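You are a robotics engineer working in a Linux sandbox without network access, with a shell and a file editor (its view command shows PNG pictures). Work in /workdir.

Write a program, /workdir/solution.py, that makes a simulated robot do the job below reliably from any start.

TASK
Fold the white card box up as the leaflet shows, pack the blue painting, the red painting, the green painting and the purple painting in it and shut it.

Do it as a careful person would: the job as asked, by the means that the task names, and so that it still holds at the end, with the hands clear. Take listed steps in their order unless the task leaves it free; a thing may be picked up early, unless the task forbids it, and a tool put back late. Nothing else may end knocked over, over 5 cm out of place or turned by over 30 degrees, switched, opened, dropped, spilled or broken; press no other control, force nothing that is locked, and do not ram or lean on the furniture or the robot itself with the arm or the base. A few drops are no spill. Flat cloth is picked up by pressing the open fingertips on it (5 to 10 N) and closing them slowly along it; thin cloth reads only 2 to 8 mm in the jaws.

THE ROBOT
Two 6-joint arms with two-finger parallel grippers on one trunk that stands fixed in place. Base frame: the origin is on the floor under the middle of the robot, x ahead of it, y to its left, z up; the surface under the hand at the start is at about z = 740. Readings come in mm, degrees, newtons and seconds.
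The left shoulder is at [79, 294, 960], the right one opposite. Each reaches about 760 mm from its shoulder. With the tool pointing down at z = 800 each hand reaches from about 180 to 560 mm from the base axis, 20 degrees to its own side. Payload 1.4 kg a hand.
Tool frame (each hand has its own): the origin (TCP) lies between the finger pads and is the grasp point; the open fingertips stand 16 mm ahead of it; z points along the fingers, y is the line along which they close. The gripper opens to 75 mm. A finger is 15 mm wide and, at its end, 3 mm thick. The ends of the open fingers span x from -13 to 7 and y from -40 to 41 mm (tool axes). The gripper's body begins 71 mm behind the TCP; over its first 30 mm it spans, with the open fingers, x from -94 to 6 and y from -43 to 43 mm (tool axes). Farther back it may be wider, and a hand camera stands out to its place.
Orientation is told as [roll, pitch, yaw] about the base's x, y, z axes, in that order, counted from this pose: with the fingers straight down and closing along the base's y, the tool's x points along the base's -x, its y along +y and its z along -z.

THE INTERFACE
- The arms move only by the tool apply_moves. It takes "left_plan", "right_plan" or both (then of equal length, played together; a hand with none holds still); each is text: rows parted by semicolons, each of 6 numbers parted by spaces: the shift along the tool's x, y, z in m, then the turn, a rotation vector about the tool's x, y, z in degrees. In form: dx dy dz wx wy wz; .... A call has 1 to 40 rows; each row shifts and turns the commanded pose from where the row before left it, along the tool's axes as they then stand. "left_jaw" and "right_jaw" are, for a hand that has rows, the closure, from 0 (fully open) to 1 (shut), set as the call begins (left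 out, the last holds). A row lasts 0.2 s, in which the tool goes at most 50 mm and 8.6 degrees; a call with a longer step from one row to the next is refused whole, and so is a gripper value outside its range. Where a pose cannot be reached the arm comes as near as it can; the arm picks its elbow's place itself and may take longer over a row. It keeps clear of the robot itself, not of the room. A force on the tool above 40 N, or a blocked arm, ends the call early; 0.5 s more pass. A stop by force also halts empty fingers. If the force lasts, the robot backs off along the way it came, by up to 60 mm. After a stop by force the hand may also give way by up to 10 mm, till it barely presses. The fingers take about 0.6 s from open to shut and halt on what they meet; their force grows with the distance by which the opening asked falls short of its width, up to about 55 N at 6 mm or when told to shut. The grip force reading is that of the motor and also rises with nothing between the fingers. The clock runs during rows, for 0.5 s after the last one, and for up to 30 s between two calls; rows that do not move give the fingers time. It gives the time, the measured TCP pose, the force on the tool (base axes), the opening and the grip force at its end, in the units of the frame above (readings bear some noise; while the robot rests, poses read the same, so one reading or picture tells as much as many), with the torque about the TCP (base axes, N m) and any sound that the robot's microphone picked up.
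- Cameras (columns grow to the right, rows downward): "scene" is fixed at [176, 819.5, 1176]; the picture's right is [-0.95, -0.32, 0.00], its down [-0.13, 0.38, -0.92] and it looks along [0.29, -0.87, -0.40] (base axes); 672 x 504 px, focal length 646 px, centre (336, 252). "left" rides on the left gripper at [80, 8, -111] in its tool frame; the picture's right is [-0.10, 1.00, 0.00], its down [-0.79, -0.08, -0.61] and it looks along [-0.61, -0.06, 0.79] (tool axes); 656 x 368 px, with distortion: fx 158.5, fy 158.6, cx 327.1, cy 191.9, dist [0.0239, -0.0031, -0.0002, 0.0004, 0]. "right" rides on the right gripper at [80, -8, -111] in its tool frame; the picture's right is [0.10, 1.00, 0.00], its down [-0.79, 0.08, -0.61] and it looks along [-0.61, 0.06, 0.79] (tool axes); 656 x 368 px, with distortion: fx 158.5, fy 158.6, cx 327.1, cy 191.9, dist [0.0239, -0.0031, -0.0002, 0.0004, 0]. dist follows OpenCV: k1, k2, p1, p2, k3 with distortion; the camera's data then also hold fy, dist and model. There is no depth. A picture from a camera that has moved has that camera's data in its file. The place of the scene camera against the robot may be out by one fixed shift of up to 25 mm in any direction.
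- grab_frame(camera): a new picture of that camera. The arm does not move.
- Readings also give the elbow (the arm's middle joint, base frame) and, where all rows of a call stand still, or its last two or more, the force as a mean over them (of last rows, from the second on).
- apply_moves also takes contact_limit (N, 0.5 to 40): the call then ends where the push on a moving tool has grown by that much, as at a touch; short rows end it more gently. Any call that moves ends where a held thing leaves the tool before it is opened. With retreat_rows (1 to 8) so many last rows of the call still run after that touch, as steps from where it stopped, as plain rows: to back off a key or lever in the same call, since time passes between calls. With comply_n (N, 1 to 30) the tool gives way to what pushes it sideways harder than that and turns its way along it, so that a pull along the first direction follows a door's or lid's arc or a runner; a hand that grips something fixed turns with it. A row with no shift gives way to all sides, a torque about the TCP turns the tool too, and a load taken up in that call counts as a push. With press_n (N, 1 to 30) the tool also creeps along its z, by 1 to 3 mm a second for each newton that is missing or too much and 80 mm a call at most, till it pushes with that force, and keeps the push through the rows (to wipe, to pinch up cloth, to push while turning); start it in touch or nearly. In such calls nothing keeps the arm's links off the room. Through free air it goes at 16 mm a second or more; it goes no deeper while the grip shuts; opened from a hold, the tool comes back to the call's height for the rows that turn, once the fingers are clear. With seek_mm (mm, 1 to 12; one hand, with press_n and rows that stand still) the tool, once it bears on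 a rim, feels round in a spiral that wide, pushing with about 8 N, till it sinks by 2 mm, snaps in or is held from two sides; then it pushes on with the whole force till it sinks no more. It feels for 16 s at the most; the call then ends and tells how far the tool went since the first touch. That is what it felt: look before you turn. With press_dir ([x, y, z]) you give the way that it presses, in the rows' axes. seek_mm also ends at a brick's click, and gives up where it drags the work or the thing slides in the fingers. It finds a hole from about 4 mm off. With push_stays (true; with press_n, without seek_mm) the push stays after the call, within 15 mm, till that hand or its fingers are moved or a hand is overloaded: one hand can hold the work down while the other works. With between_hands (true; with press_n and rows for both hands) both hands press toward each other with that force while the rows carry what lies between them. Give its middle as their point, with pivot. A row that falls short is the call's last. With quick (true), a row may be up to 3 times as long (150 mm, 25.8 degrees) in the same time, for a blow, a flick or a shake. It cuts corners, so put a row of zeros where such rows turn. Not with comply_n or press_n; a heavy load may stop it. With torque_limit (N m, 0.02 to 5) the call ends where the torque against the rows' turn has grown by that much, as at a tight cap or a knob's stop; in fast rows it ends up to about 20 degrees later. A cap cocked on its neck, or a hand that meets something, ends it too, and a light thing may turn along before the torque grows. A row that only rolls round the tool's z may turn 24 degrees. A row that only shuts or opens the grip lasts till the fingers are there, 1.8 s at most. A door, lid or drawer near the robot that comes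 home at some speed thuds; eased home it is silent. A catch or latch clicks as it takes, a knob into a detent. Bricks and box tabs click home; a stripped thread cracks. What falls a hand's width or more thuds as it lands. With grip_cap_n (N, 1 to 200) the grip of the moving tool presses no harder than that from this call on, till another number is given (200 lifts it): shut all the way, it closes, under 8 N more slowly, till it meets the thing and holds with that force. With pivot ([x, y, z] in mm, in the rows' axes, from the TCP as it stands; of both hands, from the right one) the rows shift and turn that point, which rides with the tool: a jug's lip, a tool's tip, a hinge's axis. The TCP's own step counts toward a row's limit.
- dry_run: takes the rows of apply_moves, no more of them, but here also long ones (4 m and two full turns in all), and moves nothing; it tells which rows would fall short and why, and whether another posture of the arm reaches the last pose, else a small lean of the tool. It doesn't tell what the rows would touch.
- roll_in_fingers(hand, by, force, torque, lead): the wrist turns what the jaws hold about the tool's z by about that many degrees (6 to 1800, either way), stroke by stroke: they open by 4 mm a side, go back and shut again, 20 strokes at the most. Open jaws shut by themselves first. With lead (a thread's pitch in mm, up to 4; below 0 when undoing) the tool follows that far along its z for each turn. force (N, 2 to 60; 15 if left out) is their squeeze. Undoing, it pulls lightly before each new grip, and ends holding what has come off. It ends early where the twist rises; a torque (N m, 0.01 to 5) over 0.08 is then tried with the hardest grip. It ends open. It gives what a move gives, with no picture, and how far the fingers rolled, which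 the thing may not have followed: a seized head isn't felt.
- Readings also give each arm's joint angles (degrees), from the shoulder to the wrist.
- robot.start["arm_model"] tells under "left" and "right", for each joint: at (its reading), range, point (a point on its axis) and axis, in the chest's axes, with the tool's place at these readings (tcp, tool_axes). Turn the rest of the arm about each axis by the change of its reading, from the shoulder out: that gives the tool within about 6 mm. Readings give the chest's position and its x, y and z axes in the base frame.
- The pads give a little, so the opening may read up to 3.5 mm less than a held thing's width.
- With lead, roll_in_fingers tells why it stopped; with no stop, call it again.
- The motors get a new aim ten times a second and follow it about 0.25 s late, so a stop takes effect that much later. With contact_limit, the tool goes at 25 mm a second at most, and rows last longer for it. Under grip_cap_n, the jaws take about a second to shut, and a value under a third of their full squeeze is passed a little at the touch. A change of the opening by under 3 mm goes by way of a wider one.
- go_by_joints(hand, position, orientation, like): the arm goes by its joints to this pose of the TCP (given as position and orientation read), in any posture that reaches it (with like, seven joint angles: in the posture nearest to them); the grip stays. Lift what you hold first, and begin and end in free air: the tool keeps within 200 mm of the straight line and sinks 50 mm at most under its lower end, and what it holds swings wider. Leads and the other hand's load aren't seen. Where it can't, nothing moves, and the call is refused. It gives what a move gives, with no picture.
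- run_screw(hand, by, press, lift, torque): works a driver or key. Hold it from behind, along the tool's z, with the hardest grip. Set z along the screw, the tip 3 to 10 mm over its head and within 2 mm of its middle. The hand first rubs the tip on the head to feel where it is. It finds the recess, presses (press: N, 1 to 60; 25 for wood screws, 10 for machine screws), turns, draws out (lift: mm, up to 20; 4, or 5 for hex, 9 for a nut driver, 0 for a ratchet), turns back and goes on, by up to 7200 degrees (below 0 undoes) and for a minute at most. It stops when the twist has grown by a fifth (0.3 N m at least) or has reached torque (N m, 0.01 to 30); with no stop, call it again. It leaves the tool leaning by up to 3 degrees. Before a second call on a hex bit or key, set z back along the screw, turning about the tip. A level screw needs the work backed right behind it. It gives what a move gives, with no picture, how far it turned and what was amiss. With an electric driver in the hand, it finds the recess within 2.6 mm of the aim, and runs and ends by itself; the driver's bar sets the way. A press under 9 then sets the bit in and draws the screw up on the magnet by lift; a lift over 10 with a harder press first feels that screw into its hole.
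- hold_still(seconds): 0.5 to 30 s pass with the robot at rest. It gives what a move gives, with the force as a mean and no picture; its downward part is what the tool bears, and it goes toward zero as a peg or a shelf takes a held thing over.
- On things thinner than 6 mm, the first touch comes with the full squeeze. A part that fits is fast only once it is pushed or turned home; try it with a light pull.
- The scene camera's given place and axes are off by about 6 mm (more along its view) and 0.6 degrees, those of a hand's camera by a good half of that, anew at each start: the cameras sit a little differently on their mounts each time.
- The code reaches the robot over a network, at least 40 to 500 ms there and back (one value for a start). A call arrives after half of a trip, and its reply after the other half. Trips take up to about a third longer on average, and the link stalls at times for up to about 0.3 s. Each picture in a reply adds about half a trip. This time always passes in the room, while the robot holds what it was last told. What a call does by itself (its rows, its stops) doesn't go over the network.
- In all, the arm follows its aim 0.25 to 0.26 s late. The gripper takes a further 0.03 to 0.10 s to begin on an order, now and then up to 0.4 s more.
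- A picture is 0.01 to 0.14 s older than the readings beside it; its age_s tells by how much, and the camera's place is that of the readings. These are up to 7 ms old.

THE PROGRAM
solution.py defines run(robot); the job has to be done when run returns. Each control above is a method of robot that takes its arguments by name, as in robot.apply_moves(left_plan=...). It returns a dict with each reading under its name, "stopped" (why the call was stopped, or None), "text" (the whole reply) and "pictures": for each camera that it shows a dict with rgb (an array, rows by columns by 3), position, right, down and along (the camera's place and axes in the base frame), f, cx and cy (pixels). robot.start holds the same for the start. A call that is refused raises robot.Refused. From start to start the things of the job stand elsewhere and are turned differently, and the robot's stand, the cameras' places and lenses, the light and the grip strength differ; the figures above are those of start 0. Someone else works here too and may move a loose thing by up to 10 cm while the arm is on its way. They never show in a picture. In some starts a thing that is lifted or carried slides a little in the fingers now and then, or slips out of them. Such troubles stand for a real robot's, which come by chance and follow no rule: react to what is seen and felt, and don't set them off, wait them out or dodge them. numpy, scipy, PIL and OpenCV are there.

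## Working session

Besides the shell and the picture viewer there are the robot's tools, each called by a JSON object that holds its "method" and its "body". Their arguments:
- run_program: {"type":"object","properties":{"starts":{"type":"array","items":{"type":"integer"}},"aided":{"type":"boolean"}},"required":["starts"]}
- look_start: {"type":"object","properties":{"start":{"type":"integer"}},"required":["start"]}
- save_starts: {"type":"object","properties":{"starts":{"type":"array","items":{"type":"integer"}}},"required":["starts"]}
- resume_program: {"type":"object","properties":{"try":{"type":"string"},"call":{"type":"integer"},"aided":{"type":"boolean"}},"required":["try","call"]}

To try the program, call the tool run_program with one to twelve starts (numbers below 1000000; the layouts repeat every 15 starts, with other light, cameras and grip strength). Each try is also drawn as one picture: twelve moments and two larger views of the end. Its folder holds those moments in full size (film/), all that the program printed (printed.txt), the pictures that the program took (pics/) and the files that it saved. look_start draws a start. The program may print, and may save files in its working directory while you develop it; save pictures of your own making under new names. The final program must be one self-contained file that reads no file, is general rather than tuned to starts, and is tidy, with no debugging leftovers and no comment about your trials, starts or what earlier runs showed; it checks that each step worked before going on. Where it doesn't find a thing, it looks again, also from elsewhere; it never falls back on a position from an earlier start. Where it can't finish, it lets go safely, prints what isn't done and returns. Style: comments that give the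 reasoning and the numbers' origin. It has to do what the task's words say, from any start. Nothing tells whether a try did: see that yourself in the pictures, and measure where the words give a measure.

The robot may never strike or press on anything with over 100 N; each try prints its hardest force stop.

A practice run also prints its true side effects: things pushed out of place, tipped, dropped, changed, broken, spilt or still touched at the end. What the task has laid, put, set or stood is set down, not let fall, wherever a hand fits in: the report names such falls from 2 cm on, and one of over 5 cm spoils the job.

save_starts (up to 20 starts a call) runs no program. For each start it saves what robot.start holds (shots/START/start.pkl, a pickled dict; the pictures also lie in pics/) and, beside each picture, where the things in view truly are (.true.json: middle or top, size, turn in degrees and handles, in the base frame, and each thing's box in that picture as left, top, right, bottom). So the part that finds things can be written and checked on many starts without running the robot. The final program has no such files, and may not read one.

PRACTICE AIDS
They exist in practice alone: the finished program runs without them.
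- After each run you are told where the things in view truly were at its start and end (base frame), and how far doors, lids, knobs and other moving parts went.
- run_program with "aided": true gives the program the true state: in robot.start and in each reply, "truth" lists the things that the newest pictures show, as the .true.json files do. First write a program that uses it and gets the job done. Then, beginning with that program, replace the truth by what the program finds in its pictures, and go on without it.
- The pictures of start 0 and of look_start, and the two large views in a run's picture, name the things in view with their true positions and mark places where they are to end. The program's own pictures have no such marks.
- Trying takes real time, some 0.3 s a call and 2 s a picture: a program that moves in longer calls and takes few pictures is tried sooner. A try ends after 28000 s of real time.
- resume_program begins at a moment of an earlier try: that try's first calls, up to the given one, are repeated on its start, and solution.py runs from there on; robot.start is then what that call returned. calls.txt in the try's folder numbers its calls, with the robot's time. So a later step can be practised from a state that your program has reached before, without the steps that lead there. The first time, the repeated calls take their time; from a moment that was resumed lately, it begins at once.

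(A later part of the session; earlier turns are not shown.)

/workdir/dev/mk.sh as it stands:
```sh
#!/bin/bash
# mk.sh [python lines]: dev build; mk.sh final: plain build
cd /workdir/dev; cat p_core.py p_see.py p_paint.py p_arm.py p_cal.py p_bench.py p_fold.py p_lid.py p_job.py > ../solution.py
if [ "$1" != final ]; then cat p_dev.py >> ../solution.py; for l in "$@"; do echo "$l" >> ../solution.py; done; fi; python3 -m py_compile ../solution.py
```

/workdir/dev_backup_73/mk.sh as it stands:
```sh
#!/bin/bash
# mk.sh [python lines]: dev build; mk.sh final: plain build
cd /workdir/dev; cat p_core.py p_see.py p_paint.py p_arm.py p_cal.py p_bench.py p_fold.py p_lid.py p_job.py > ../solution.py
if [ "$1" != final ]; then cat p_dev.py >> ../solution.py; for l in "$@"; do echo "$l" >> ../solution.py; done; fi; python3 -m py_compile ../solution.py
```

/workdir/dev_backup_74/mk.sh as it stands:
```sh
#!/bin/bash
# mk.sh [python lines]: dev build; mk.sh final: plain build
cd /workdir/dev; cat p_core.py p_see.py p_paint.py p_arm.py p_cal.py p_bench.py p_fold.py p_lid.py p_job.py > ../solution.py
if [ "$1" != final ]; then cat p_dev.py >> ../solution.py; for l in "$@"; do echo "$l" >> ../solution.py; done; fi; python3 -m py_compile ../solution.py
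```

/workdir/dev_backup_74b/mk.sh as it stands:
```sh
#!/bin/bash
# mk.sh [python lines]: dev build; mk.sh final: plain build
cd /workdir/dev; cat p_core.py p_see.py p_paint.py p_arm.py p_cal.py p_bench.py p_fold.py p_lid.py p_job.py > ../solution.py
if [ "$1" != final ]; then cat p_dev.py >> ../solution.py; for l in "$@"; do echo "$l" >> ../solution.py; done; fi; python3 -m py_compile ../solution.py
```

{"method": "run_program", "body": {"starts": [53,56,58], "aided": true}}

```text
start 53: the program ran to its end; ended at 147 s after 87 calls; force stops 0; side effects: none; picture: runs/084_start53/film.png
truly, at the start (base frame, mm): white card box middle [465.0, 70.0, 741.0], turned -79.0 degrees; blue painting middle [616.0, 289.0, 748.0], turned 116.0 degrees; white card box inside top [467.0, 70.0, 743.0], turned -79.0 degrees; red painting middle [475.0, -248.0, 748.0], turned 107.0 degrees; green painting middle [414.0, 404.0, 748.0], turned 158.0 degrees; purple painting middle [424.0, -136.0, 748.0], turned -13.0 degrees; white card box left front ear middle [352.0, 162.0, 741.0], turned to -0.0 degrees (shut 90.0, open 0.0); white card box right front ear middle [396.0, -59.0, 741.0], turned to -0.0 degrees (shut 90.0, open 0.0); white card box left side middle [443.0, 181.0, 741.0], turned to 0.0 degrees (shut 90.0, open 0.0); white card box inner wall middle [328.0, 42.0, 741.0], turned to 0.0 degrees (shut 90.0, open 0.0); white card box wall top middle [352.0, 47.0, 741.0], turned to -0.0 degrees (shut 90.0, open 0.0); white card box front wall middle [376.0, 52.0, 741.0], turned to -0.0 degrees (shut 90.0, open 0.0); white card box right side middle [487.0, -41.0, 741.0], turned to 0.0 degrees (shut 90.0, open 0.0); white card box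 left back ear middle [532.0, 198.0, 741.0], turned to 0.0 degrees (shut 90.0, open 0.0); white card box back wall middle [554.0, 87.0, 741.0], turned to -0.0 degrees (shut 90.0, open 0.0); white card box right back ear middle [575.0, -24.0, 741.0], turned to 0.0 degrees (shut 90.0, open 0.0)
truly, at the end (base frame, mm): white card box middle [465.0, 70.0, 741.0], turned -79.0 degrees; blue painting middle [522.0, 366.0, 748.0], turned -180.0 degrees; white card box inside top [467.0, 70.0, 743.0], turned -79.0 degrees; red painting middle [348.0, -348.0, 748.0], turned 179.0 degrees; green painting middle [414.0, 404.0, 748.0], turned 158.0 degrees; purple painting middle [454.0, -348.0, 748.0], turned 0.0 degrees; blue divider middle [455.0, -525.0, 785.0], turned -90.0 degrees; red divider middle [415.0, -525.0, 785.0], turned -90.0 degrees; red divider middle [497.0, -525.0, 785.0], turned -90.0 degrees; divider rack middle [456.0, -525.0, 751.0], turned -90.0 degrees; yellow divider middle [373.0, -525.0, 785.0], turned -90.0 degrees; yellow divider middle [539.0, -525.0, 785.0], turned -90.0 degrees; white card box left front ear middle [352.0, 162.0, 741.0], turned to -0.0 degrees (shut 90.0, open 0.0); white card box right front ear middle [396.0, -59.0, 741.0], turned to -0.0 degrees (shut 90.0, open 0.0); white card box left side middle [443.0, 181.0, 741.0], turned to 0.0 degrees (shut 90.0, open 0.0); white card box right side middle [487.0, -41.0, 741.0], turned to 0.0 degrees (shut 90.0, open 0.0)
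truly, parts that move: white card box left front ear turns from 90 (shut) to 0 (open) degrees: -0 at the start, -0 to -0 on the way, -0 at the end; white card box right front ear turns from 90 (shut) to 0 (open) degrees: -0 at the start, -0 to -0 on the way, -0 at the end; white card box left side turns from 90 (shut) to 0 (open) degrees: 0 at the start, 0 to 0 on the way, 0 at the end; white card box inner wall turns from 90 (shut) to 0 (open) degrees: 0 at the start, 0 to 0 on the way, 0 at the end; white card box wall top turns from 90 (shut) to 0 (open) degrees: -0 at the start, -0 to -0 on the way, -0 at the end; white card box front wall turns from 90 (shut) to 0 (open) degrees: -0 at the start, -0 to -0 on the way, -0 at the end; white card box right side turns from 90 (shut) to 0 (open) degrees: 0 at the start, 0 to 0 on the way, 0 at the end; white card box left back ear turns from 90 (shut) to 0 (open) degrees: 0 at the start, 0 to 0 on the way, 0 at the end

start 56: the program ran to its end; ended at 175 s after 93 calls; force stops 0; side effects: none; picture: runs/084_start56/film.png
truly, at the start (base frame, mm): white card box middle [419.0, 59.0, 741.0], turned -93.0 degrees; blue painting middle [480.0, 423.0, 748.0], turned 13.0 degrees; white card box inside top [421.0, 59.0, 743.0], turned -93.0 degrees; red painting middle [381.0, -156.0, 748.0], turned -24.0 degrees; green painting middle [660.0, 245.0, 748.0], turned 160.0 degrees; purple painting middle [558.0, -181.0, 748.0], turned 65.0 degrees; yellow divider middle [373.0, -525.0, 785.0], turned -90.0 degrees; white card box left front ear middle [332.0, 176.0, 741.0], turned to -0.0 degrees (shut 90.0, open 0.0); red divider middle [415.0, -525.0, 785.0], turned -90.0 degrees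; white card box left side middle [424.0, 172.0, 741.0], turned to 0.0 degrees (shut 90.0, open 0.0); blue divider middle [455.0, -525.0, 785.0], turned -90.0 degrees; white card box wall top middle [304.0, 64.0, 741.0], turned to -0.0 degrees (shut 90.0, open 0.0); white card box front wall middle [329.0, 63.0, 741.0], turned to -0.0 degrees (shut 90.0, open 0.0); white card box inner wall middle [279.0, 66.0, 741.0], turned to 0.0 degrees (shut 90.0, open 0.0); divider rack middle [456.0, -525.0, 751.0], turned -90.0 degrees; red divider middle [497.0, -525.0, 785.0], turned -90.0 degrees
truly, at the end (base frame, mm): white card box middle [419.0, 59.0, 741.0], turned -93.0 degrees; blue painting middle [480.0, 423.0, 748.0], turned 13.0 degrees; white card box inside top [421.0, 59.0, 743.0], turned -93.0 degrees; red painting middle [451.0, -341.0, 748.0], turned 0.0 degrees; green painting middle [337.0, 347.0, 748.0], turned -179.0 degrees; purple painting middle [345.0, -342.0, 748.0], turned 1.0 degrees; blue divider middle [455.0, -525.0, 785.0], turned -90.0 degrees; red divider middle [415.0, -525.0, 785.0], turned -90.0 degrees; red divider middle [497.0, -525.0, 785.0], turned -90.0 degrees; divider rack middle [456.0, -525.0, 751.0], turned -90.0 degrees; yellow divider middle [373.0, -525.0, 785.0], turned -90.0 degrees; yellow divider middle [539.0, -525.0, 785.0], turned -90.0 degrees; white card box left front ear middle [332.0, 176.0, 741.0], turned to -0.0 degrees (shut 90.0, open 0.0); white card box right back ear middle [504.0, -58.0, 741.0], turned to 0.0 degrees (shut 90.0, open 0.0); white card box right side middle [414.0, -54.0, 741.0], turned to 0.0 degrees (shut 90.0, open 0.0); white card box left side middle [424.0, 172.0, 741.0], turned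 to 0.0 degrees (shut 90.0, open 0.0)
truly, parts that move: white card box left front ear turns from 90 (shut) to 0 (open) degrees: -0 at the start, -0 to -0 on the way, -0 at the end; white card box left side turns from 90 (shut) to 0 (open) degrees: 0 at the start, 0 to 0 on the way, 0 at the end; white card box wall top turns from 90 (shut) to 0 (open) degrees: -0 at the start, -0 to -0 on the way, -0 at the end; white card box front wall turns from 90 (shut) to 0 (open) degrees: -0 at the start, -0 to -0 on the way, -0 at the end; white card box inner wall turns from 90 (shut) to 0 (open) degrees: 0 at the start, 0 to 0 on the way, 0 at the end; white card box back wall turns from 90 (shut) to 0 (open) degrees: -0 at the start, -0 to -0 on the way, -0 at the end; white card box right side turns from 90 (shut) to 0 (open) degrees: 0 at the start, 0 to 0 on the way, 0 at the end; white card box left back ear turns from 90 (shut) to 0 (open) degrees: 0 at the start, 0 to 0 on the way, 0 at the end

start 58: the program ran to its end; ended at 177 s after 100 calls; force stops 0; side effects: none; picture: runs/084_start58/film.png
truly, at the start (base frame, mm): white card box middle [405.0, -11.0, 741.0], turned -105.0 degrees; blue painting middle [413.0, 195.0, 748.0], turned -118.0 degrees; white card box inside top [407.0, -11.0, 743.0], turned -105.0 degrees; red painting middle [397.0, -276.0, 748.0], turned 41.0 degrees; green painting middle [638.0, 208.0, 748.0], turned 61.0 degrees; purple painting middle [588.0, -276.0, 748.0], turned 140.0 degrees; white card box right side middle [376.0, -120.0, 741.0], turned to 0.0 degrees (shut 90.0, open 0.0); white card box right front ear middle [287.0, -96.0, 741.0], turned to -0.0 degrees (shut 90.0, open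 0.0); white card box right back ear middle [463.0, -143.0, 741.0], turned to 0.0 degrees (shut 90.0, open 0.0); gold roller middle [326.0, 529.0, 761.0], turned 37.0 degrees; silver roller middle [391.0, 540.0, 761.0], turned 8.0 degrees; white card box front wall middle [318.0, 12.0, 741.0], turned to -0.0 degrees (shut 90.0, open 0.0); white card box right lid wing middle [552.0, -157.0, 741.0], turned to 0.0 degrees (shut 90.0, open 0.0); white card box wall top middle [294.0, 19.0, 741.0], turned to -0.0 degrees (shut 90.0, open 0.0); white card box back wall middle [493.0, -34.0, 741.0], turned to -0.0 degrees (shut 90.0, open 0.0); roller rest middle [396.0, 540.0, 746.0], turned -90.0 degrees
truly, at the end (base frame, mm): white card box middle [405.0, -11.0, 741.0], turned -105.0 degrees; blue painting middle [452.0, 341.0, 748.0], turned 180.0 degrees; white card box inside top [407.0, -11.0, 743.0], turned -105.0 degrees; red painting middle [342.0, -348.0, 748.0], turned -1.0 degrees; green painting middle [345.0, 342.0, 748.0], turned 179.0 degrees; purple painting middle [448.0, -349.0, 748.0], turned 178.0 degrees; hand wheel middle [464.0, 540.0, 769.0], turned 180.0 degrees; silver roller middle [391.0, 540.0, 761.0], turned 8.0 degrees; roller rest middle [396.0, 540.0, 746.0], turned -90.0 degrees; gold roller middle [326.0, 529.0, 761.0], turned 37.0 degrees; white card box left side middle [435.0, 98.0, 741.0], turned to 0.0 degrees (shut 90.0, open 0.0); white card box left front ear middle [345.0, 122.0, 741.0], turned to -0.0 degrees (shut 90.0, open 0.0); white card box left back ear middle [522.0, 75.0, 741.0], turned to 0.0 degrees (shut 90.0, open 0.0); yellow divider middle [323.0, -625.0, 785.0], turned -90.0 degrees; red divider middle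 [365.0, -625.0, 785.0], turned -90.0 degrees; blue divider middle [405.0, -625.0, 785.0], turned -90.0 degrees
truly, parts that move: white card box right side turns from 90 (shut) to 0 (open) degrees: 0 at the start, 0 to 0 on the way, 0 at the end; white card box right front ear turns from 90 (shut) to 0 (open) degrees: -0 at the start, -0 to -0 on the way, -0 at the end; white card box right back ear turns from 90 (shut) to 0 (open) degrees: 0 at the start, 0 to 0 on the way, 0 at the end; white card box front wall turns from 90 (shut) to 0 (open) degrees: -0 at the start, -0 to -0 on the way, -0 at the end; white card box right lid wing turns from 90 (shut) to 0 (open) degrees: 0 at the start, 0 to 0 on the way, 0 at the end; white card box wall top turns from 90 (shut) to 0 (open) degrees: -0 at the start, -0 to -0 on the way, -0 at the end; white card box back wall turns from 90 (shut) to 0 (open) degrees: -0 at the start, -0 to -0 on the way, -0 at the end; white card box left side turns from 90 (shut) to 0 (open) degrees: 0 at the start, 0 to 0 on the way, 0 at the end
```

```bash
cd /workdir/runs; for s in 53 56 58; do echo "--- $s"; awk '/== .*draw_near/{p=1} /== .*shift_p/{p=0} p' 084_start$s/log.txt | cut -c1-170; grep '!!\|END' 084_start$s/log.txt | cut -c1-150; done
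```

```text
--- 53
== #44 t70 cpu10 draw_near:left
#45 draw_near:le l[-187 194 75] e[0 1 3] F[0 0 0] w0 r[408 -256 181] e[-1 -1 1] F[0 2 1] w75 
#46 PAINT blue 0.85 [609 291 740] -64 err [-7. 2.] 0
#47 draw_near:le l[-186 190 17] e[-1 -2 1] F[-1 -2 9] w0 
#48 draw_near:le l[-202 117 19] e[1 5 4] F[1 3 5] w0 blue(540 290 748 y116 t0)
#49 draw_near:le l[-203 114 71] e[-1 1 0] F[1 1 -2] w0 
#50 PAINT blue 0.81 [534 292 740] -64 err [-6. 2.2] 0
END t147 cpu14 {'earL': 0, 'earR': 0, 'sideL': 0, 'inner': 0, 'top': 0, 'front': 0, 'sideR': 0, 'heelL': 0, 'back': 0, 'heelR': 0, 'wingL': 0, 'lid': 
--- 56
== #42 t75 cpu10 draw_near:left
#43 draw_near:le l[-197 235 73] e[1 0 1] F[0 0 0] w0 r[443 -106 179] e[1 1 -1] F[0 0 0] w75 
#44 PAINT green 0.79 [662 241 740] -20 err [2. -4.] 0
#45 draw_near:le l[-198 232 17] e[-1 -3 0] F[1 0 8] w0 
#46 draw_near:le l[-203 159 18] e[-2 5 3] F[0 4 4] w0 green(587 252 748 y161 t0)
#47 draw_near:le l[-201 155 70] e[0 0 0] F[0 0 -1] w0 
#48 PAINT green 0.79 [589 250 740] -20 err [2.4 -2.1] -1
== #63 t118 cpu11 draw_near:right
#64 draw_near:ri r[236 150 69] e[-1 -1 -2] F[0 0 1] w0 l[-317 -150 182] e[-2 0 2] F[0 1 0] w60 
#65 PAINT purple 0.83 [558 -185 740] 64 err [0. -4.] -1
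#66 draw_near:ri r[233 149 16] e[-2 -2 0] F[2 -2 8] w0 
#67 draw_near:ri r[255 76 17] e[-2 3 2] F[-1 2 5] w0 purple(483 -201 748 y65 t0)
#68 draw_near:ri r[256 74 71] e[0 0 0] F[1 0 -1] w0 
#69 PAINT purple 0.86 [483 -204 740] 64 err [-0. -2.6] -1
END t174 cpu14 {'earL': 0, 'sideL': 0, 'top': 0, 'front': 0, 'inner': 0, 'back': 0, 'sideR': 0, 'heelL': 0, 'heelR': 0, 'earR': 0, 'lid': 0, 'wingL': 
--- 58
== #51 t86 cpu11 draw_near:right
#52 draw_near:ri r[207 249 75] e[-1 1 4] F[0 0 1] w0 l[-350 -207 180] e[-1 0 0] F[-1 1 1] w75 
#53 PAINT purple 0.83 [587 -271 740] -38 err [-1. 5.] 2
#54 draw_near:ri r[206 245 17] e[1 -2 1] F[1 0 7] w0 
#55 draw_near:ri r[228 176 18] e[-1 6 3] F[0 3 5] w0 purple(514 -278 748 y140 t0)
#56 draw_near:ri r[229 171 72] e[-2 1 1] F[1 1 -1] w0 
#57 PAINT purple 0.81 [513 -274 740] -38 err [0.1 3.6] 2
== #68 t119 cpu12 draw_near:left
#69 draw_near:le l[-276 169 68] e[0 -1 -3] F[0 0 0] w0 r[386 -14 180] e[-1 2 0] F[0 2 0] w60 
#70 PAINT green 0.75 [632 212 740] 62 err [-6. 4.] 1
#71 draw_near:le l[-270 167 15] e[4 -3 -2] F[-1 -2 7] w0 
#72 draw_near:le l[-263 95 16] e[2 5 2] F[-1 3 4] w0 green(564 221 748 y61 t0)
#73 draw_near:le l[-265 89 68] e[0 -1 -3] F[0 0 -2] w0 
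#74 PAINT green 0.75 [560 224 740] 62 err [-4.1 2.9] 1
END t177 cpu15 {'sideR': 0, 'earR': 0, 'heelR': 0, 'front': 0, 'wingR': 0, 'top': 0, 'back': 0, 'sideL': 0, 'earL': 0, 'inner': 0, 'heelL': 0, 'lid': 
```

```bash
cd /workdir/dev && ./mk.sh "DEV['most']=6" && timeout 200 python3 mock.py 13 - 2>&1 | tail -3; mkdir -p ../dev_backup_85 && cp p_*.py ../dev_backup_85/; ./mk.sh "DEV['most']=6"
```

```text
The box is folded, packed and shut.
start 13 sim 958 cpu 42 carry:420,0,-90 h175 t94 tr91 j1 r9
```

{"method": "run_program", "body": {"starts": [65,66,67,68,69,70,71,72,73,74,75,76], "aided": true}}

```text
start 65: the program ran to its end; ended at 1273 s after 669 calls; force stops 0; side effects: none; picture: runs/085_start65/film.png
truly, at the start (base frame, mm): white card box middle [501.0, 82.0, 741.0], turned 108.0 degrees; blue painting middle [330.0, 240.0, 748.0], turned 169.0 degrees; white card box inside top [500.0, 82.0, 743.0], turned 108.0 degrees; red painting middle [273.0, -139.0, 748.0], turned 142.0 degrees; green painting middle [559.0, 318.0, 748.0], turned 19.0 degrees; purple painting middle [463.0, -183.0, 748.0], turned -85.0 degrees; white card box right back ear middle [381.0, 163.0, 741.0], turned to 0.0 degrees (shut 90.0, open 0.0); white card box right lid wing middle [299.0, 126.0, 741.0], turned to 0.0 degrees (shut 90.0, open 0.0); white card box right side middle [467.0, 190.0, 741.0], turned to 0.0 degrees (shut 90.0, open 0.0); white card box back wall middle [415.0, 55.0, 741.0], turned to -0.0 degrees (shut 90.0, open 0.0); white card box lid middle [333.0, 29.0, 741.0], turned to 0.0 degrees (shut 90.0, open 0.0); white card box lid flap middle [256.0, 4.0, 741.0], turned to 0.0 degrees (shut 90.0, open 0.0);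 white card box left lid wing middle [362.0, -70.0, 741.0], turned to 0.0 degrees (shut 90.0, open 0.0); white card box right front ear middle [556.0, 218.0, 741.0], turned to -0.0 degrees (shut 90.0, open 0.0); white card box front wall middle [588.0, 110.0, 741.0], turned to -0.0 degrees (shut 90.0, open 0.0); white card box left back ear middle [449.0, -53.0, 741.0], turned to 0.0 degrees (shut 90.0, open 0.0)
truly, at the end (base frame, mm): white card box middle [413.0, -45.0, 741.0], turned 0.0 degrees; yellow divider middle [323.0, -525.0, 785.0], turned -90.0 degrees; red divider middle [365.0, -525.0, 785.0], turned -90.0 degrees; blue divider middle [405.0, -525.0, 785.0], turned -90.0 degrees; red divider middle [447.0, -525.0, 785.0], turned -90.0 degrees; divider rack middle [406.0, -525.0, 751.0], turned -90.0 degrees; yellow divider middle [489.0, -525.0, 785.0], turned -90.0 degrees; gold roller middle [326.0, 629.0, 761.0], turned 37.0 degrees; white card box left front ear middle [348.0, -111.0, 763.0], turned to 89.5 degrees (shut 90.0, open 0.0); white card box wall top middle [413.0, -111.0, 785.0], turned to 87.2 degrees (shut 90.0, open 0.0); silver roller middle [391.0, 640.0, 761.0], turned 8.0 degrees; white card box front wall middle [413.0, -115.0, 763.0], turned to 89.3 degrees (shut 90.0, open 0.0); roller rest middle [396.0, 640.0, 746.0], turned -90.0 degrees; white card box inner wall middle [413.0, -108.0, 764.0], turned to 91.9 degrees (shut 90.0, open 0.0); hand wheel middle [464.0, 640.0, 769.0], turned 180.0 degrees; white card box left side middle [322.0, -45.0, 763.0], turned to 89.7 degrees (shut 90.0, open 0.0)
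truly, parts that move: white card box right back ear turns from 90 (shut) to 0 (open) degrees: 0 at the start, -36.2 to 165.4 on the way, 90.4 at the end; white card box right lid wing turns from 90 (shut) to 0 (open) degrees: 0 at the start, -0.1 to 172 on the way, 96.4 at the end; white card box right side turns from 90 (shut) to 0 (open) degrees: 0 at the start, -0.1 to 149.1 on the way, 88.8 at the end; white card box back wall turns from 90 (shut) to 0 (open) degrees: -0 at the start, -2.9 to 90.6 on the way, 87.4 at the end; white card box lid turns from 90 (shut) to 0 (open) degrees: 0 at the start, -0.4 to 95.5 on the way, 95.5 at the end; white card box lid flap turns from 90 (shut) to 0 (open) degrees: 0 at the start, -0.1 to 108.1 on the way, 84 at the end; white card box left lid wing turns from 90 (shut) to 0 (open) degrees: 0 at the start, -0.1 to 172 on the way, 97 at the end; white card box right front ear turns from 90 (shut) to 0 (open) degrees: -0 at the start, -36.3 to 162.9 on the way, 89.5 at the end
The box is folded, packed and shut.

start 66: the program ran to its end; ended at 1490 s after 667 calls; force stops 0; side effects: none; picture: runs/085_start66/film.png
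truly, at the start (base frame, mm): white card box middle [467.0, -80.0, 741.0], turned -57.0 degrees; blue painting middle [434.0, 198.0, 748.0], turned 174.0 degrees; white card box inside top [468.0, -79.0, 743.0], turned -57.0 degrees; red painting middle [338.0, -288.0, 748.0], turned 157.0 degrees; green painting middle [305.0, 204.0, 748.0], turned -74.0 degrees; purple painting middle [558.0, -308.0, 748.0], turned 132.0 degrees; white card box inner wall middle [349.0, -155.0, 741.0], turned to 0.0 degrees (shut 90.0, open 0.0); white card box wall top middle [369.0, -142.0, 741.0], turned to -0.0 degrees (shut 90.0, open 0.0); white card box front wall middle [390.0, -129.0, 741.0], turned to -0.0 degrees (shut 90.0, open 0.0); white card box right front ear middle [449.0, -225.0, 741.0], turned to -0.0 degrees (shut 90.0, open 0.0); white card box left front ear middle [327.0, -35.0, 741.0], turned to -0.0 degrees (shut 90.0, open 0.0); white card box right side middle [528.0, -175.0, 741.0], turned to 0.0 degrees (shut 90.0, open 0.0); white card box left side middle [406.0, 15.0, 741.0], turned to 0.0 degrees (shut 90.0, open 0.0); white card box back wall middle [543.0, -31.0, 741.0], turned to -0.0 degrees (shut 90.0, open 0.0); white card box right back ear middle [603.0, -126.0, 741.0], turned to 0.0 degrees (shut 90.0, open 0.0); white card box left back ear middle [482.0, 64.0, 741.0], turned to 0.0 degrees (shut 90.0, open 0.0)
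truly, at the end (base frame, mm): white card box middle [404.0, -41.0, 741.0], turned -1.0 degrees; white card box inside top [404.0, -39.0, 743.0], turned -1.0 degrees; gold roller middle [376.0, 479.0, 761.0], turned 37.0 degrees; silver roller middle [441.0, 490.0, 761.0], turned 8.0 degrees; roller rest middle [446.0, 490.0, 746.0], turned -90.0 degrees; hand wheel middle [514.0, 490.0, 769.0], turned 180.0 degrees; white card box left front ear middle [338.0, -106.0, 763.0], turned to 89.5 degrees (shut 90.0, open 0.0); white card box wall top middle [403.0, -107.0, 785.0], turned to 87.7 degrees (shut 90.0, open 0.0); white card box front wall middle [403.0, -110.0, 763.0], turned to 89.3 degrees (shut 90.0, open 0.0); white card box inner wall middle [403.0, -103.0, 764.0], turned to 91.4 degrees (shut 90.0, open 0.0); yellow divider middle [373.0, -675.0, 785.0], turned -90.0 degrees; red divider middle [415.0, -675.0, 785.0], turned -90.0 degrees; blue divider middle [455.0, -675.0, 785.0], turned -90.0 degrees; white card box left side middle [312.0, -40.0, 763.0], turned to 89.6 degrees (shut 90.0, open 0.0); white card box left lid wing middle [320.0, -35.0, 766.0], turned to 102.5 degrees (shut 90.0, open 0.0); divider rack middle [456.0, -675.0, 751.0], turned -90.0 degrees
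truly, parts that move: white card box inner wall turns from 90 (shut) to 0 (open) degrees: 0 at the start, -0.6 to 110.7 on the way, 91.4 at the end; white card box wall top turns from 90 (shut) to 0 (open) degrees: -0 at the start, -1.1 to 99 on the way, 87.7 at the end; white card box front wall turns from 90 (shut) to 0 (open) degrees: -0 at the start, -2.1 to 90.9 on the way, 89.3 at the end; white card box right front ear turns from 90 (shut) to 0 (open) degrees: -0 at the start, -38.5 to 163.5 on the way, 89.5 at the end; white card box left front ear turns from 90 (shut) to 0 (open) degrees: -0 at the start, -35.4 to 162.6 on the way, 89.5 at the end; white card box right side turns from 90 (shut) to 0 (open) degrees: 0 at the start, 0 to 149.6 on the way, 88.9 at the end; white card box left side turns from 90 (shut) to 0 (open) degrees: 0 at the start, 0 to 148.9 on the way, 89.6 at the end; white card box back wall turns from 90 (shut) to 0 (open) degrees: -0 at the start, -2.4 to 90.7 on the way, 87.5 at the end
The box is folded, packed and shut.

start 67: the program ran to its end; ended at 1182 s after 652 calls; force stops 0; side effects: none; picture: runs/085_start67/film.png
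truly, at the start (base frame, mm): white card box middle [393.0, 12.0, 741.0], turned -110.0 degrees; blue painting middle [491.0, 309.0, 748.0], turned -37.0 degrees; white card box inside top [395.0, 11.0, 743.0], turned -110.0 degrees; red painting middle [422.0, -237.0, 748.0], turned 59.0 degrees; green painting middle [634.0, 142.0, 748.0], turned -37.0 degrees; purple painting middle [321.0, -185.0, 748.0], turned 87.0 degrees; white card box left front ear middle [345.0, 149.0, 741.0], turned to -0.0 degrees (shut 90.0, open 0.0); white card box right side middle [355.0, -95.0, 741.0], turned to 0.0 degrees (shut 90.0, open 0.0); white card box right front ear middle [268.0, -63.0, 741.0], turned to -0.0 degrees (shut 90.0, open 0.0); white card box left side middle [432.0, 118.0, 741.0], turned to 0.0 degrees (shut 90.0, open 0.0); white card box right back ear middle [439.0, -125.0, 741.0], turned to 0.0 degrees (shut 90.0, open 0.0); white card box front wall middle [308.0, 43.0, 741.0], turned to -0.0 degrees (shut 90.0, open 0.0); white card box wall top middle [285.0, 51.0, 741.0], turned to -0.0 degrees (shut 90.0, open 0.0); white card box inner wall middle [262.0, 60.0, 741.0], turned to -0.0 degrees (shut 90.0, open 0.0); white card box left back ear middle [517.0, 87.0, 741.0], turned to 0.0 degrees (shut 90.0, open 0.0); white card box back wall middle [479.0, -20.0, 741.0], turned to -0.0 degrees (shut 90.0, open 0.0)
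truly, at the end (base frame, mm): white card box middle [417.0, -43.0, 741.0], turned -1.0 degrees; white card box inside top [417.0, -42.0, 743.0], turned -1.0 degrees; yellow divider middle [373.0, -575.0, 785.0], turned -90.0 degrees; red divider middle [415.0, -575.0, 785.0], turned -90.0 degrees; gold roller middle [376.0, 579.0, 761.0], turned 37.0 degrees; blue divider middle [455.0, -575.0, 785.0], turned -90.0 degrees; divider rack middle [456.0, -575.0, 751.0], turned -90.0 degrees; silver roller middle [441.0, 590.0, 761.0], turned 8.0 degrees; red divider middle [497.0, -575.0, 785.0], turned -90.0 degrees; roller rest middle [446.0, 590.0, 746.0], turned -90.0 degrees; white card box left front ear middle [352.0, -108.0, 763.0], turned to 89.5 degrees (shut 90.0, open 0.0); white card box wall top middle [416.0, -109.0, 785.0], turned to 85.3 degrees (shut 90.0, open 0.0); white card box front wall middle [416.0, -113.0, 763.0], turned to 89.3 degrees (shut 90.0, open 0.0); yellow divider middle [539.0, -575.0, 785.0], turned -90.0 degrees; white card box inner wall middle [416.0, -105.0, 764.0], turned to 93.7 degrees (shut 90.0, open 0.0); hand wheel middle [514.0, 590.0, 769.0], turned 180.0 degrees
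truly, parts that move: white card box left front ear turns from 90 (shut) to 0 (open) degrees: -0 at the start, -29.8 to 163.6 on the way, 89.5 at the end; white card box right side turns from 90 (shut) to 0 (open) degrees: 0 at the start, -0.1 to 147.1 on the way, 88.7 at the end; white card box right front ear turns from 90 (shut) to 0 (open) degrees: -0 at the start, -29 to 162.6 on the way, 89.5 at the end; white card box left side turns from 90 (shut) to 0 (open) degrees: 0 at the start, -0.1 to 147.4 on the way, 89.6 at the end; white card box right back ear turns from 90 (shut) to 0 (open) degrees: 0 at the start, -29 to 165.9 on the way, 89.4 at the end; white card box front wall turns from 90 (shut) to 0 (open) degrees: -0 at the start, -2.3 to 91.3 on the way, 89.3 at the end; white card box wall top turns from 90 (shut) to 0 (open) degrees: -0 at the start, -0.5 to 97.8 on the way, 85.3 at the end; white card box inner wall turns from 90 (shut) to 0 (open) degrees: -0 at the start, -0.1 to 109.3 on the way, 93.7 at the end
Trying again, as the blue painting is not in the fingers.
The box is folded, packed and shut.

start 68: the program ran to its end; ended at 1272 s after 702 calls; force stops 0; side effects: none; picture: runs/085_start68/film.png
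truly, at the start (base frame, mm): white card box middle [465.0, 70.0, 741.0], turned -79.0 degrees; blue painting middle [616.0, 289.0, 748.0], turned 116.0 degrees; white card box inside top [467.0, 70.0, 743.0], turned -79.0 degrees; red painting middle [475.0, -248.0, 748.0], turned 107.0 degrees; green painting middle [414.0, 404.0, 748.0], turned 158.0 degrees; purple painting middle [424.0, -136.0, 748.0], turned -13.0 degrees; white card box left front ear middle [352.0, 162.0, 741.0], turned to -0.0 degrees (shut 90.0, open 0.0); white card box left side middle [443.0, 181.0, 741.0], turned to 0.0 degrees (shut 90.0, open 0.0); white card box inner wall middle [328.0, 42.0, 741.0], turned to 0.0 degrees (shut 90.0, open 0.0); white card box right front ear middle [396.0, -59.0, 741.0], turned to -0.0 degrees (shut 90.0, open 0.0); white card box wall top middle [352.0, 47.0, 741.0], turned to -0.0 degrees (shut 90.0, open 0.0); white card box front wall middle [376.0, 52.0, 741.0], turned to -0.0 degrees (shut 90.0, open 0.0); white card box left back ear middle [532.0, 198.0, 741.0], turned to 0.0 degrees (shut 90.0, open 0.0); white card box right side middle [487.0, -41.0, 741.0], turned to 0.0 degrees (shut 90.0, open 0.0); white card box back wall middle [554.0, 87.0, 741.0], turned to -0.0 degrees (shut 90.0, open 0.0); white card box left lid wing middle [621.0, 205.0, 741.0], turned to 0.0 degrees (shut 90.0, open 0.0)
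truly, at the end (base frame, mm): white card box middle [413.0, -50.0, 741.0], turned -1.0 degrees; yellow divider middle [373.0, -525.0, 785.0], turned -90.0 degrees; red divider middle [415.0, -525.0, 785.0], turned -90.0 degrees; blue divider middle [455.0, -525.0, 785.0], turned -90.0 degrees; divider rack middle [456.0, -525.0, 751.0], turned -90.0 degrees; red divider middle [497.0, -525.0, 785.0], turned -90.0 degrees; yellow divider middle [539.0, -525.0, 785.0], turned -90.0 degrees; white card box left front ear middle [347.0, -115.0, 763.0], turned to 89.5 degrees (shut 90.0, open 0.0); gold roller middle [376.0, 629.0, 761.0], turned 37.0 degrees; white card box wall top middle [411.0, -117.0, 784.0], turned to 91.0 degrees (shut 90.0, open 0.0); white card box front wall middle [411.0, -120.0, 763.0], turned to 89.3 degrees (shut 90.0, open 0.0); white card box inner wall middle [411.0, -113.0, 763.0], turned to 88.1 degrees (shut 90.0, open 0.0); silver roller middle [441.0, 640.0, 761.0], turned 8.0 degrees; roller rest middle [446.0, 640.0, 746.0], turned -90.0 degrees; white card box left side middle [321.0, -49.0, 763.0], turned to 89.6 degrees (shut 90.0, open 0.0); white card box left lid wing middle [328.0, -44.0, 765.0], turned to 96.9 degrees (shut 90.0, open 0.0)
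truly, parts that move: white card box left front ear turns from 90 (shut) to 0 (open) degrees: -0 at the start, -51.4 to 163 on the way, 89.5 at the end; white card box left side turns from 90 (shut) to 0 (open) degrees: 0 at the start, -0.1 to 153.1 on the way, 89.6 at the end; white card box inner wall turns from 90 (shut) to 0 (open) degrees: 0 at the start, -0.2 to 109.1 on the way, 88.1 at the end; white card box right front ear turns from 90 (shut) to 0 (open) degrees: -0 at the start, -41.2 to 163.2 on the way, 89.5 at the end; white card box wall top turns from 90 (shut) to 0 (open) degrees: -0 at the start, -0.4 to 98.4 on the way, 91 at the end; white card box front wall turns from 90 (shut) to 0 (open) degrees: -0 at the start, -2.1 to 90.7 on the way, 89.3 at the end; white card box left back ear turns from 90 (shut) to 0 (open) degrees: 0 at the start, -51.3 to 165.9 on the way, 89.4 at the end; white card box right side turns from 90 (shut) to 0 (open) degrees: 0 at the start, -0.1 to 150.2 on the way, 89.2 at the end
The box is folded, packed and shut.

start 69: the program ran to its end; ended at 1197 s after 659 calls; force stops 0; side effects: none; picture: runs/085_start69/film.png
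truly, at the start (base frame, mm): white card box middle [470.0, -21.0, 741.0], turned -124.0 degrees; blue painting middle [395.0, 325.0, 748.0], turned -26.0 degrees; white card box inside top [471.0, -22.0, 743.0], turned -124.0 degrees; red painting middle [350.0, -296.0, 748.0], turned -84.0 degrees; green painting middle [451.0, 218.0, 748.0], turned 0.0 degrees; purple painting middle [579.0, -347.0, 748.0], turned -142.0 degrees; white card box right side middle [406.0, -114.0, 741.0], turned to 0.0 degrees (shut 90.0, open 0.0); white card box inner wall middle [354.0, 58.0, 741.0], turned to 0.0 degrees (shut 90.0, open 0.0); white card box left front ear middle [457.0, 125.0, 741.0], turned to -0.0 degrees (shut 90.0, open 0.0); white card box right front ear middle [330.0, -62.0, 741.0], turned to -0.0 degrees (shut 90.0, open 0.0); white card box wall top middle [374.0, 44.0, 741.0], turned to -0.0 degrees (shut 90.0, open 0.0); white card box right back ear middle [481.0, -165.0, 741.0], turned to 0.0 degrees (shut 90.0, open 0.0); white card box front wall middle [395.0, 30.0, 741.0], turned to -0.0 degrees (shut 90.0, open 0.0); white card box left side middle [534.0, 73.0, 741.0], turned to 0.0 degrees (shut 90.0, open 0.0); white card box right lid wing middle [559.0, -207.0, 741.0], turned to 0.0 degrees (shut 90.0, open 0.0); white card box back wall middle [545.0, -72.0, 741.0], turned to -0.0 degrees (shut 90.0, open 0.0)
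truly, at the end (base frame, mm): white card box middle [404.0, -38.0, 741.0], turned -1.0 degrees; white card box inside top [404.0, -37.0, 743.0], turned -1.0 degrees; gold roller middle [426.0, 529.0, 761.0], turned 37.0 degrees; silver roller middle [491.0, 540.0, 761.0], turned 8.0 degrees; yellow divider middle [423.0, -625.0, 785.0], turned -90.0 degrees; white card box left front ear middle [339.0, -103.0, 763.0], turned to 89.5 degrees (shut 90.0, open 0.0); roller rest middle [496.0, 540.0, 746.0], turned -90.0 degrees; white card box wall top middle [404.0, -104.0, 785.0], turned to 88.3 degrees (shut 90.0, open 0.0); white card box front wall middle [404.0, -108.0, 763.0], turned to 89.3 degrees (shut 90.0, open 0.0); red divider middle [465.0, -625.0, 785.0], turned -90.0 degrees; white card box inner wall middle [404.0, -101.0, 764.0], turned to 90.8 degrees (shut 90.0, open 0.0); hand wheel middle [564.0, 540.0, 769.0], turned 180.0 degrees; blue divider middle [505.0, -625.0, 785.0], turned -90.0 degrees; divider rack middle [506.0, -625.0, 751.0], turned -90.0 degrees; white card box left side middle [313.0, -37.0, 763.0], turned to 89.6 degrees (shut 90.0, open 0.0); white card box left lid wing middle [319.0, -33.0, 765.0], turned to 96.7 degrees (shut 90.0, open 0.0)
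truly, parts that move: white card box right side turns from 90 (shut) to 0 (open) degrees: 0 at the start, -0.1 to 148.4 on the way, 88.9 at the end; white card box inner wall turns from 90 (shut) to 0 (open) degrees: 0 at the start, -0.1 to 109.4 on the way, 90.8 at the end; white card box left front ear turns from 90 (shut) to 0 (open) degrees: -0 at the start, -69.8 to 163.4 on the way, 89.5 at the end; white card box right front ear turns from 90 (shut) to 0 (open) degrees: -0 at the start, -34 to 163.1 on the way, 89.5 at the end; white card box wall top turns from 90 (shut) to 0 (open) degrees: -0 at the start, -0.4 to 98.5 on the way, 88.3 at the end; white card box right back ear turns from 90 (shut) to 0 (open) degrees: 0 at the start, -33.9 to 165.2 on the way, 89.4 at the end; white card box front wall turns from 90 (shut) to 0 (open) degrees: -0 at the start, -2 to 90.9 on the way, 89.3 at the end; white card box left side turns from 90 (shut) to 0 (open) degrees: 0 at the start, -0.1 to 158.7 on the way, 89.6 at the end
The box is folded, packed and shut.

start 70: the program ran to its end; ended at 1354 s after 688 calls; force stops 0; side effects: none; picture: runs/085_start70/film.png
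truly, at the start (base frame, mm): white card box middle [409.0, -18.0, 741.0], turned -79.0 degrees; blue painting middle [331.0, 164.0, 748.0], turned 169.0 degrees; white card box inside top [410.0, -17.0, 743.0], turned -79.0 degrees; red painting middle [345.0, -243.0, 748.0], turned -155.0 degrees; green painting middle [403.0, 275.0, 748.0], turned -48.0 degrees; purple painting middle [489.0, -228.0, 748.0], turned 155.0 degrees; white card box right front ear middle [339.0, -146.0, 741.0], turned to -0.0 degrees (shut 90.0, open 0.0); white card box right side middle [430.0, -129.0, 741.0], turned to 0.0 degrees (shut 90.0, open 0.0); white card box left front ear middle [296.0, 76.0, 741.0], turned to -0.0 degrees (shut 90.0, open 0.0); white card box left side middle [387.0, 93.0, 741.0], turned to 0.0 degrees (shut 90.0, open 0.0); white card box right back ear middle [518.0, -112.0, 741.0], turned to 0.0 degrees (shut 90.0, open 0.0); white card box front wall middle [320.0, -35.0, 741.0], turned to -0.0 degrees (shut 90.0, open 0.0); white card box wall top middle [295.0, -39.0, 741.0], turned to -0.0 degrees (shut 90.0, open 0.0); white card box inner wall middle [271.0, -44.0, 741.0], turned to -0.0 degrees (shut 90.0, open 0.0); white card box left back ear middle [476.0, 110.0, 741.0], turned to 0.0 degrees (shut 90.0, open 0.0); white card box back wall middle [498.0, -1.0, 741.0], turned to -0.0 degrees (shut 90.0, open 0.0)
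truly, at the end (base frame, mm): white card box middle [414.0, -50.0, 741.0], turned -2.0 degrees; white card box inside top [414.0, -48.0, 743.0], turned -2.0 degrees; yellow divider middle [373.0, -575.0, 785.0], turned -90.0 degrees; red divider middle [415.0, -575.0, 785.0], turned -90.0 degrees; gold roller middle [376.0, 579.0, 761.0], turned 37.0 degrees; blue divider middle [455.0, -575.0, 785.0], turned -90.0 degrees; divider rack middle [456.0, -575.0, 751.0], turned -90.0 degrees; silver roller middle [441.0, 590.0, 761.0], turned 8.0 degrees; red divider middle [497.0, -575.0, 785.0], turned -90.0 degrees; roller rest middle [446.0, 590.0, 746.0], turned -90.0 degrees; white card box left front ear middle [347.0, -113.0, 763.0], turned to 89.5 degrees (shut 90.0, open 0.0); white card box wall top middle [411.0, -116.0, 785.0], turned to 88.8 degrees (shut 90.0, open 0.0); white card box front wall middle [411.0, -119.0, 763.0], turned to 89.3 degrees (shut 90.0, open 0.0); white card box inner wall middle [411.0, -112.0, 764.0], turned to 90.5 degrees (shut 90.0, open 0.0); yellow divider middle [539.0, -575.0, 785.0], turned -90.0 degrees; hand wheel middle [514.0, 590.0, 769.0], turned 180.0 degrees
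truly, parts that move: white card box right front ear turns from 90 (shut) to 0 (open) degrees: -0 at the start, -45.3 to 163.1 on the way, 89.5 at the end; white card box right side turns from 90 (shut) to 0 (open) degrees: 0 at the start, 0 to 151.4 on the way, 88.9 at the end; white card box left front ear turns from 90 (shut) to 0 (open) degrees: -0 at the start, -54.3 to 162.8 on the way, 89.5 at the end; white card box left side turns from 90 (shut) to 0 (open) degrees: 0 at the start, -0.1 to 153.8 on the way, 89 at the end; white card box right back ear turns from 90 (shut) to 0 (open) degrees: 0 at the start, -45.3 to 166 on the way, 89.6 at the end; white card box front wall turns from 90 (shut) to 0 (open) degrees: -0 at the start, -2.2 to 90.9 on the way, 89.3 at the end; white card box wall top turns from 90 (shut) to 0 (open) degrees: -0 at the start, -0.6 to 98.7 on the way, 88.8 at the end; white card box inner wall turns from 90 (shut) to 0 (open) degrees: -0 at the start, -0.2 to 110.7 on the way, 90.5 at the end
The box is folded, packed and shut.

start 71: the program ran to its end; ended at 1317 s after 649 calls; force stops 0; side effects: none; picture: runs/085_start71/film.png
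truly, at the start (base frame, mm): white card box middle [419.0, 59.0, 741.0], turned -93.0 degrees; blue painting middle [480.0, 423.0, 748.0], turned 13.0 degrees; white card box inside top [421.0, 59.0, 743.0], turned -93.0 degrees; red painting middle [381.0, -156.0, 748.0], turned -24.0 degrees; green painting middle [660.0, 245.0, 748.0], turned 160.0 degrees; purple painting middle [558.0, -181.0, 748.0], turned 65.0 degrees; white card box left front ear middle [332.0, 176.0, 741.0], turned to -0.0 degrees (shut 90.0, open 0.0); white card box right front ear middle [321.0, -50.0, 741.0], turned to -0.0 degrees (shut 90.0, open 0.0); white card box left side middle [424.0, 172.0, 741.0], turned to 0.0 degrees (shut 90.0, open 0.0); white card box right side middle [414.0, -54.0, 741.0], turned to 0.0 degrees (shut 90.0, open 0.0); white card box front wall middle [329.0, 63.0, 741.0], turned to -0.0 degrees (shut 90.0, open 0.0); white card box wall top middle [304.0, 64.0, 741.0], turned to -0.0 degrees (shut 90.0, open 0.0); white card box left back ear middle [514.0, 168.0, 741.0], turned to 0.0 degrees (shut 90.0, open 0.0); white card box inner wall middle [279.0, 66.0, 741.0], turned to 0.0 degrees (shut 90.0, open 0.0); white card box right back ear middle [504.0, -58.0, 741.0], turned to 0.0 degrees (shut 90.0, open 0.0); white card box back wall middle [510.0, 55.0, 741.0], turned to -0.0 degrees (shut 90.0, open 0.0)
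truly, at the end (base frame, mm): white card box inside top [405.0, -41.0, 743.0], turned -1.0 degrees; yellow divider middle [373.0, -525.0, 785.0], turned -90.0 degrees; red divider middle [415.0, -525.0, 785.0], turned -90.0 degrees; blue divider middle [455.0, -525.0, 785.0], turned -90.0 degrees; divider rack middle [456.0, -525.0, 751.0], turned -90.0 degrees; red divider middle [497.0, -525.0, 785.0], turned -90.0 degrees; gold roller middle [376.0, 629.0, 761.0], turned 37.0 degrees; yellow divider middle [539.0, -525.0, 785.0], turned -90.0 degrees; white card box left front ear middle [339.0, -107.0, 763.0], turned to 89.5 degrees (shut 90.0, open 0.0); white card box wall top middle [404.0, -108.0, 785.0], turned to 81.7 degrees (shut 90.0, open 0.0); white card box front wall middle [404.0, -112.0, 763.0], turned to 89.4 degrees (shut 90.0, open 0.0); white card box inner wall middle [404.0, -105.0, 764.0], turned to 97.3 degrees (shut 90.0, open 0.0); silver roller middle [441.0, 640.0, 761.0], turned 8.0 degrees; roller rest middle [446.0, 640.0, 746.0], turned -90.0 degrees; hand wheel middle [514.0, 640.0, 769.0], turned 180.0 degrees; white card box left side middle [313.0, -41.0, 763.0], turned to 89.4 degrees (shut 90.0, open 0.0)
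truly, parts that move: white card box left front ear turns from 90 (shut) to 0 (open) degrees: -0 at the start, -45.9 to 163.3 on the way, 89.5 at the end; white card box right front ear turns from 90 (shut) to 0 (open) degrees: -0 at the start, -28.1 to 162.9 on the way, 89.5 at the end; white card box left side turns from 90 (shut) to 0 (open) degrees: 0 at the start, 0 to 151.6 on the way, 89.4 at the end; white card box right side turns from 90 (shut) to 0 (open) degrees: 0 at the start, 0 to 147 on the way, 88.5 at the end; white card box front wall turns from 90 (shut) to 0 (open) degrees: -0 at the start, -1.9 to 90.9 on the way, 89.4 at the end; white card box wall top turns from 90 (shut) to 0 (open) degrees: -0 at the start, -0.6 to 98.7 on the way, 81.7 at the end; white card box left back ear turns from 90 (shut) to 0 (open) degrees: 0 at the start, -45.8 to 166.2 on the way, 89.5 at the end; white card box inner wall turns from 90 (shut) to 0 (open) degrees: 0 at the start, -0.3 to 109.8 on the way, 97.3 at the end
The box is folded, packed and shut.

start 72: the program ran to its end; ended at 1229 s after 661 calls; force stops 0; side effects: none; picture: runs/085_start72/film.png
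truly, at the start (base frame, mm): white card box middle [409.0, -47.0, 741.0], turned -87.0 degrees; blue painting middle [384.0, 156.0, 748.0], turned -102.0 degrees; white card box inside top [411.0, -47.0, 743.0], turned -87.0 degrees; red painting middle [397.0, -256.0, 748.0], turned -43.0 degrees; green painting middle [569.0, 176.0, 748.0], turned 149.0 degrees; purple painting middle [515.0, -259.0, 748.0], turned -26.0 degrees; white card box right side middle [415.0, -160.0, 741.0], turned to 0.0 degrees (shut 90.0, open 0.0); white card box right front ear middle [322.0, -165.0, 741.0], turned to -0.0 degrees (shut 90.0, open 0.0); white card box right back ear middle [505.0, -155.0, 741.0], turned to 0.0 degrees (shut 90.0, open 0.0); white card box left front ear middle [310.0, 61.0, 741.0], turned to -0.0 degrees (shut 90.0, open 0.0); white card box front wall middle [318.0, -52.0, 741.0], turned to -0.0 degrees (shut 90.0, open 0.0); white card box left side middle [403.0, 66.0, 741.0], turned to 0.0 degrees (shut 90.0, open 0.0); white card box wall top middle [293.0, -53.0, 741.0], turned to -0.0 degrees (shut 90.0, open 0.0); white card box inner wall middle [269.0, -54.0, 741.0], turned to 0.0 degrees (shut 90.0, open 0.0); white card box back wall middle [499.0, -42.0, 741.0], turned to -0.0 degrees (shut 90.0, open 0.0); white card box left back ear middle [493.0, 70.0, 741.0], turned to 0.0 degrees (shut 90.0, open 0.0)
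truly, at the end (base frame, mm): white card box middle [417.0, -42.0, 741.0], turned -1.0 degrees; white card box inside top [417.0, -41.0, 743.0], turned -1.0 degrees; gold roller middle [376.0, 529.0, 761.0], turned 37.0 degrees; silver roller middle [441.0, 540.0, 761.0], turned 8.0 degrees; roller rest middle [446.0, 540.0, 746.0], turned -90.0 degrees; yellow divider middle [373.0, -625.0, 785.0], turned -90.0 degrees; red divider middle [415.0, -625.0, 785.0], turned -90.0 degrees; hand wheel middle [514.0, 540.0, 769.0], turned 180.0 degrees; blue divider middle [455.0, -625.0, 785.0], turned -90.0 degrees; white card box left front ear middle [351.0, -107.0, 763.0], turned to 89.5 degrees (shut 90.0, open 0.0); white card box wall top middle [416.0, -108.0, 785.0], turned to 82.4 degrees (shut 90.0, open 0.0); white card box front wall middle [416.0, -112.0, 763.0], turned to 89.4 degrees (shut 90.0, open 0.0); divider rack middle [456.0, -625.0, 751.0], turned -90.0 degrees; white card box inner wall middle [416.0, -104.0, 764.0], turned to 96.6 degrees (shut 90.0, open 0.0); red divider middle [497.0, -625.0, 785.0], turned -90.0 degrees; yellow divider middle [539.0, -625.0, 785.0], turned -90.0 degrees
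truly, parts that move: white card box right side turns from 90 (shut) to 0 (open) degrees: 0 at the start, -0.1 to 147 on the way, 88.5 at the end; white card box right front ear turns from 90 (shut) to 0 (open) degrees: -0 at the start, -29 to 162.3 on the way, 89.5 at the end; white card box right back ear turns from 90 (shut) to 0 (open) degrees: 0 at the start, -29 to 164.7 on the way, 89.6 at the end; white card box left front ear turns from 90 (shut) to 0 (open) degrees: -0 at the start, -29.2 to 162.9 on the way, 89.5 at the end; white card box front wall turns from 90 (shut) to 0 (open) degrees: -0 at the start, -2.3 to 90.9 on the way, 89.4 at the end; white card box left side turns from 90 (shut) to 0 (open) degrees: 0 at the start, -0.1 to 147.2 on the way, 88.6 at the end; white card box wall top turns from 90 (shut) to 0 (open) degrees: -0 at the start, -0.5 to 98.6 on the way, 82.4 at the end; white card box inner wall turns from 90 (shut) to 0 (open) degrees: 0 at the start, -0.2 to 109.5 on the way, 96.6 at the end
The box is folded, packed and shut.

start 73: the program ran to its end; ended at 1489 s after 688 calls; force stops 0; side effects: none; picture: runs/085_start73/film.png
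truly, at the start (base frame, mm): white card box middle [405.0, -11.0, 741.0], turned -105.0 degrees; blue painting middle [413.0, 195.0, 748.0], turned -118.0 degrees; white card box inside top [407.0, -11.0, 743.0], turned -105.0 degrees; red painting middle [397.0, -276.0, 748.0], turned 41.0 degrees; green painting middle [638.0, 208.0, 748.0], turned 61.0 degrees; purple painting middle [588.0, -276.0, 748.0], turned 140.0 degrees; white card box right front ear middle [287.0, -96.0, 741.0], turned to -0.0 degrees (shut 90.0, open 0.0); gold roller middle [326.0, 529.0, 761.0], turned 37.0 degrees; white card box right side middle [376.0, -120.0, 741.0], turned to 0.0 degrees (shut 90.0, open 0.0); silver roller middle [391.0, 540.0, 761.0], turned 8.0 degrees; roller rest middle [396.0, 540.0, 746.0], turned -90.0 degrees; white card box right back ear middle [463.0, -143.0, 741.0], turned to 0.0 degrees (shut 90.0, open 0.0); white card box front wall middle [318.0, 12.0, 741.0], turned to -0.0 degrees (shut 90.0, open 0.0); white card box wall top middle [294.0, 19.0, 741.0], turned to -0.0 degrees (shut 90.0, open 0.0); white card box inner wall middle [270.0, 25.0, 741.0], turned to 0.0 degrees (shut 90.0, open 0.0); hand wheel middle [464.0, 540.0, 769.0], turned 180.0 degrees
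truly, at the end (base frame, mm): white card box inside top [407.0, -44.0, 743.0], turned -1.0 degrees; gold roller middle [326.0, 529.0, 761.0], turned 37.0 degrees; silver roller middle [391.0, 540.0, 761.0], turned 8.0 degrees; roller rest middle [396.0, 540.0, 746.0], turned -90.0 degrees; hand wheel middle [464.0, 540.0, 769.0], turned 180.0 degrees; yellow divider middle [323.0, -625.0, 785.0], turned -90.0 degrees; red divider middle [365.0, -625.0, 785.0], turned -90.0 degrees; blue divider middle [405.0, -625.0, 785.0], turned -90.0 degrees; white card box left front ear middle [341.0, -110.0, 763.0], turned to 89.5 degrees (shut 90.0, open 0.0); red divider middle [447.0, -625.0, 785.0], turned -90.0 degrees; divider rack middle [406.0, -625.0, 751.0], turned -90.0 degrees; white card box wall top middle [405.0, -111.0, 785.0], turned to 89.0 degrees (shut 90.0, open 0.0); white card box front wall middle [405.0, -115.0, 763.0], turned to 89.3 degrees (shut 90.0, open 0.0); white card box inner wall middle [406.0, -108.0, 764.0], turned to 90.4 degrees (shut 90.0, open 0.0); yellow divider middle [489.0, -625.0, 785.0], turned -90.0 degrees; white card box left side middle [315.0, -44.0, 763.0], turned to 89.7 degrees (shut 90.0, open 0.0)
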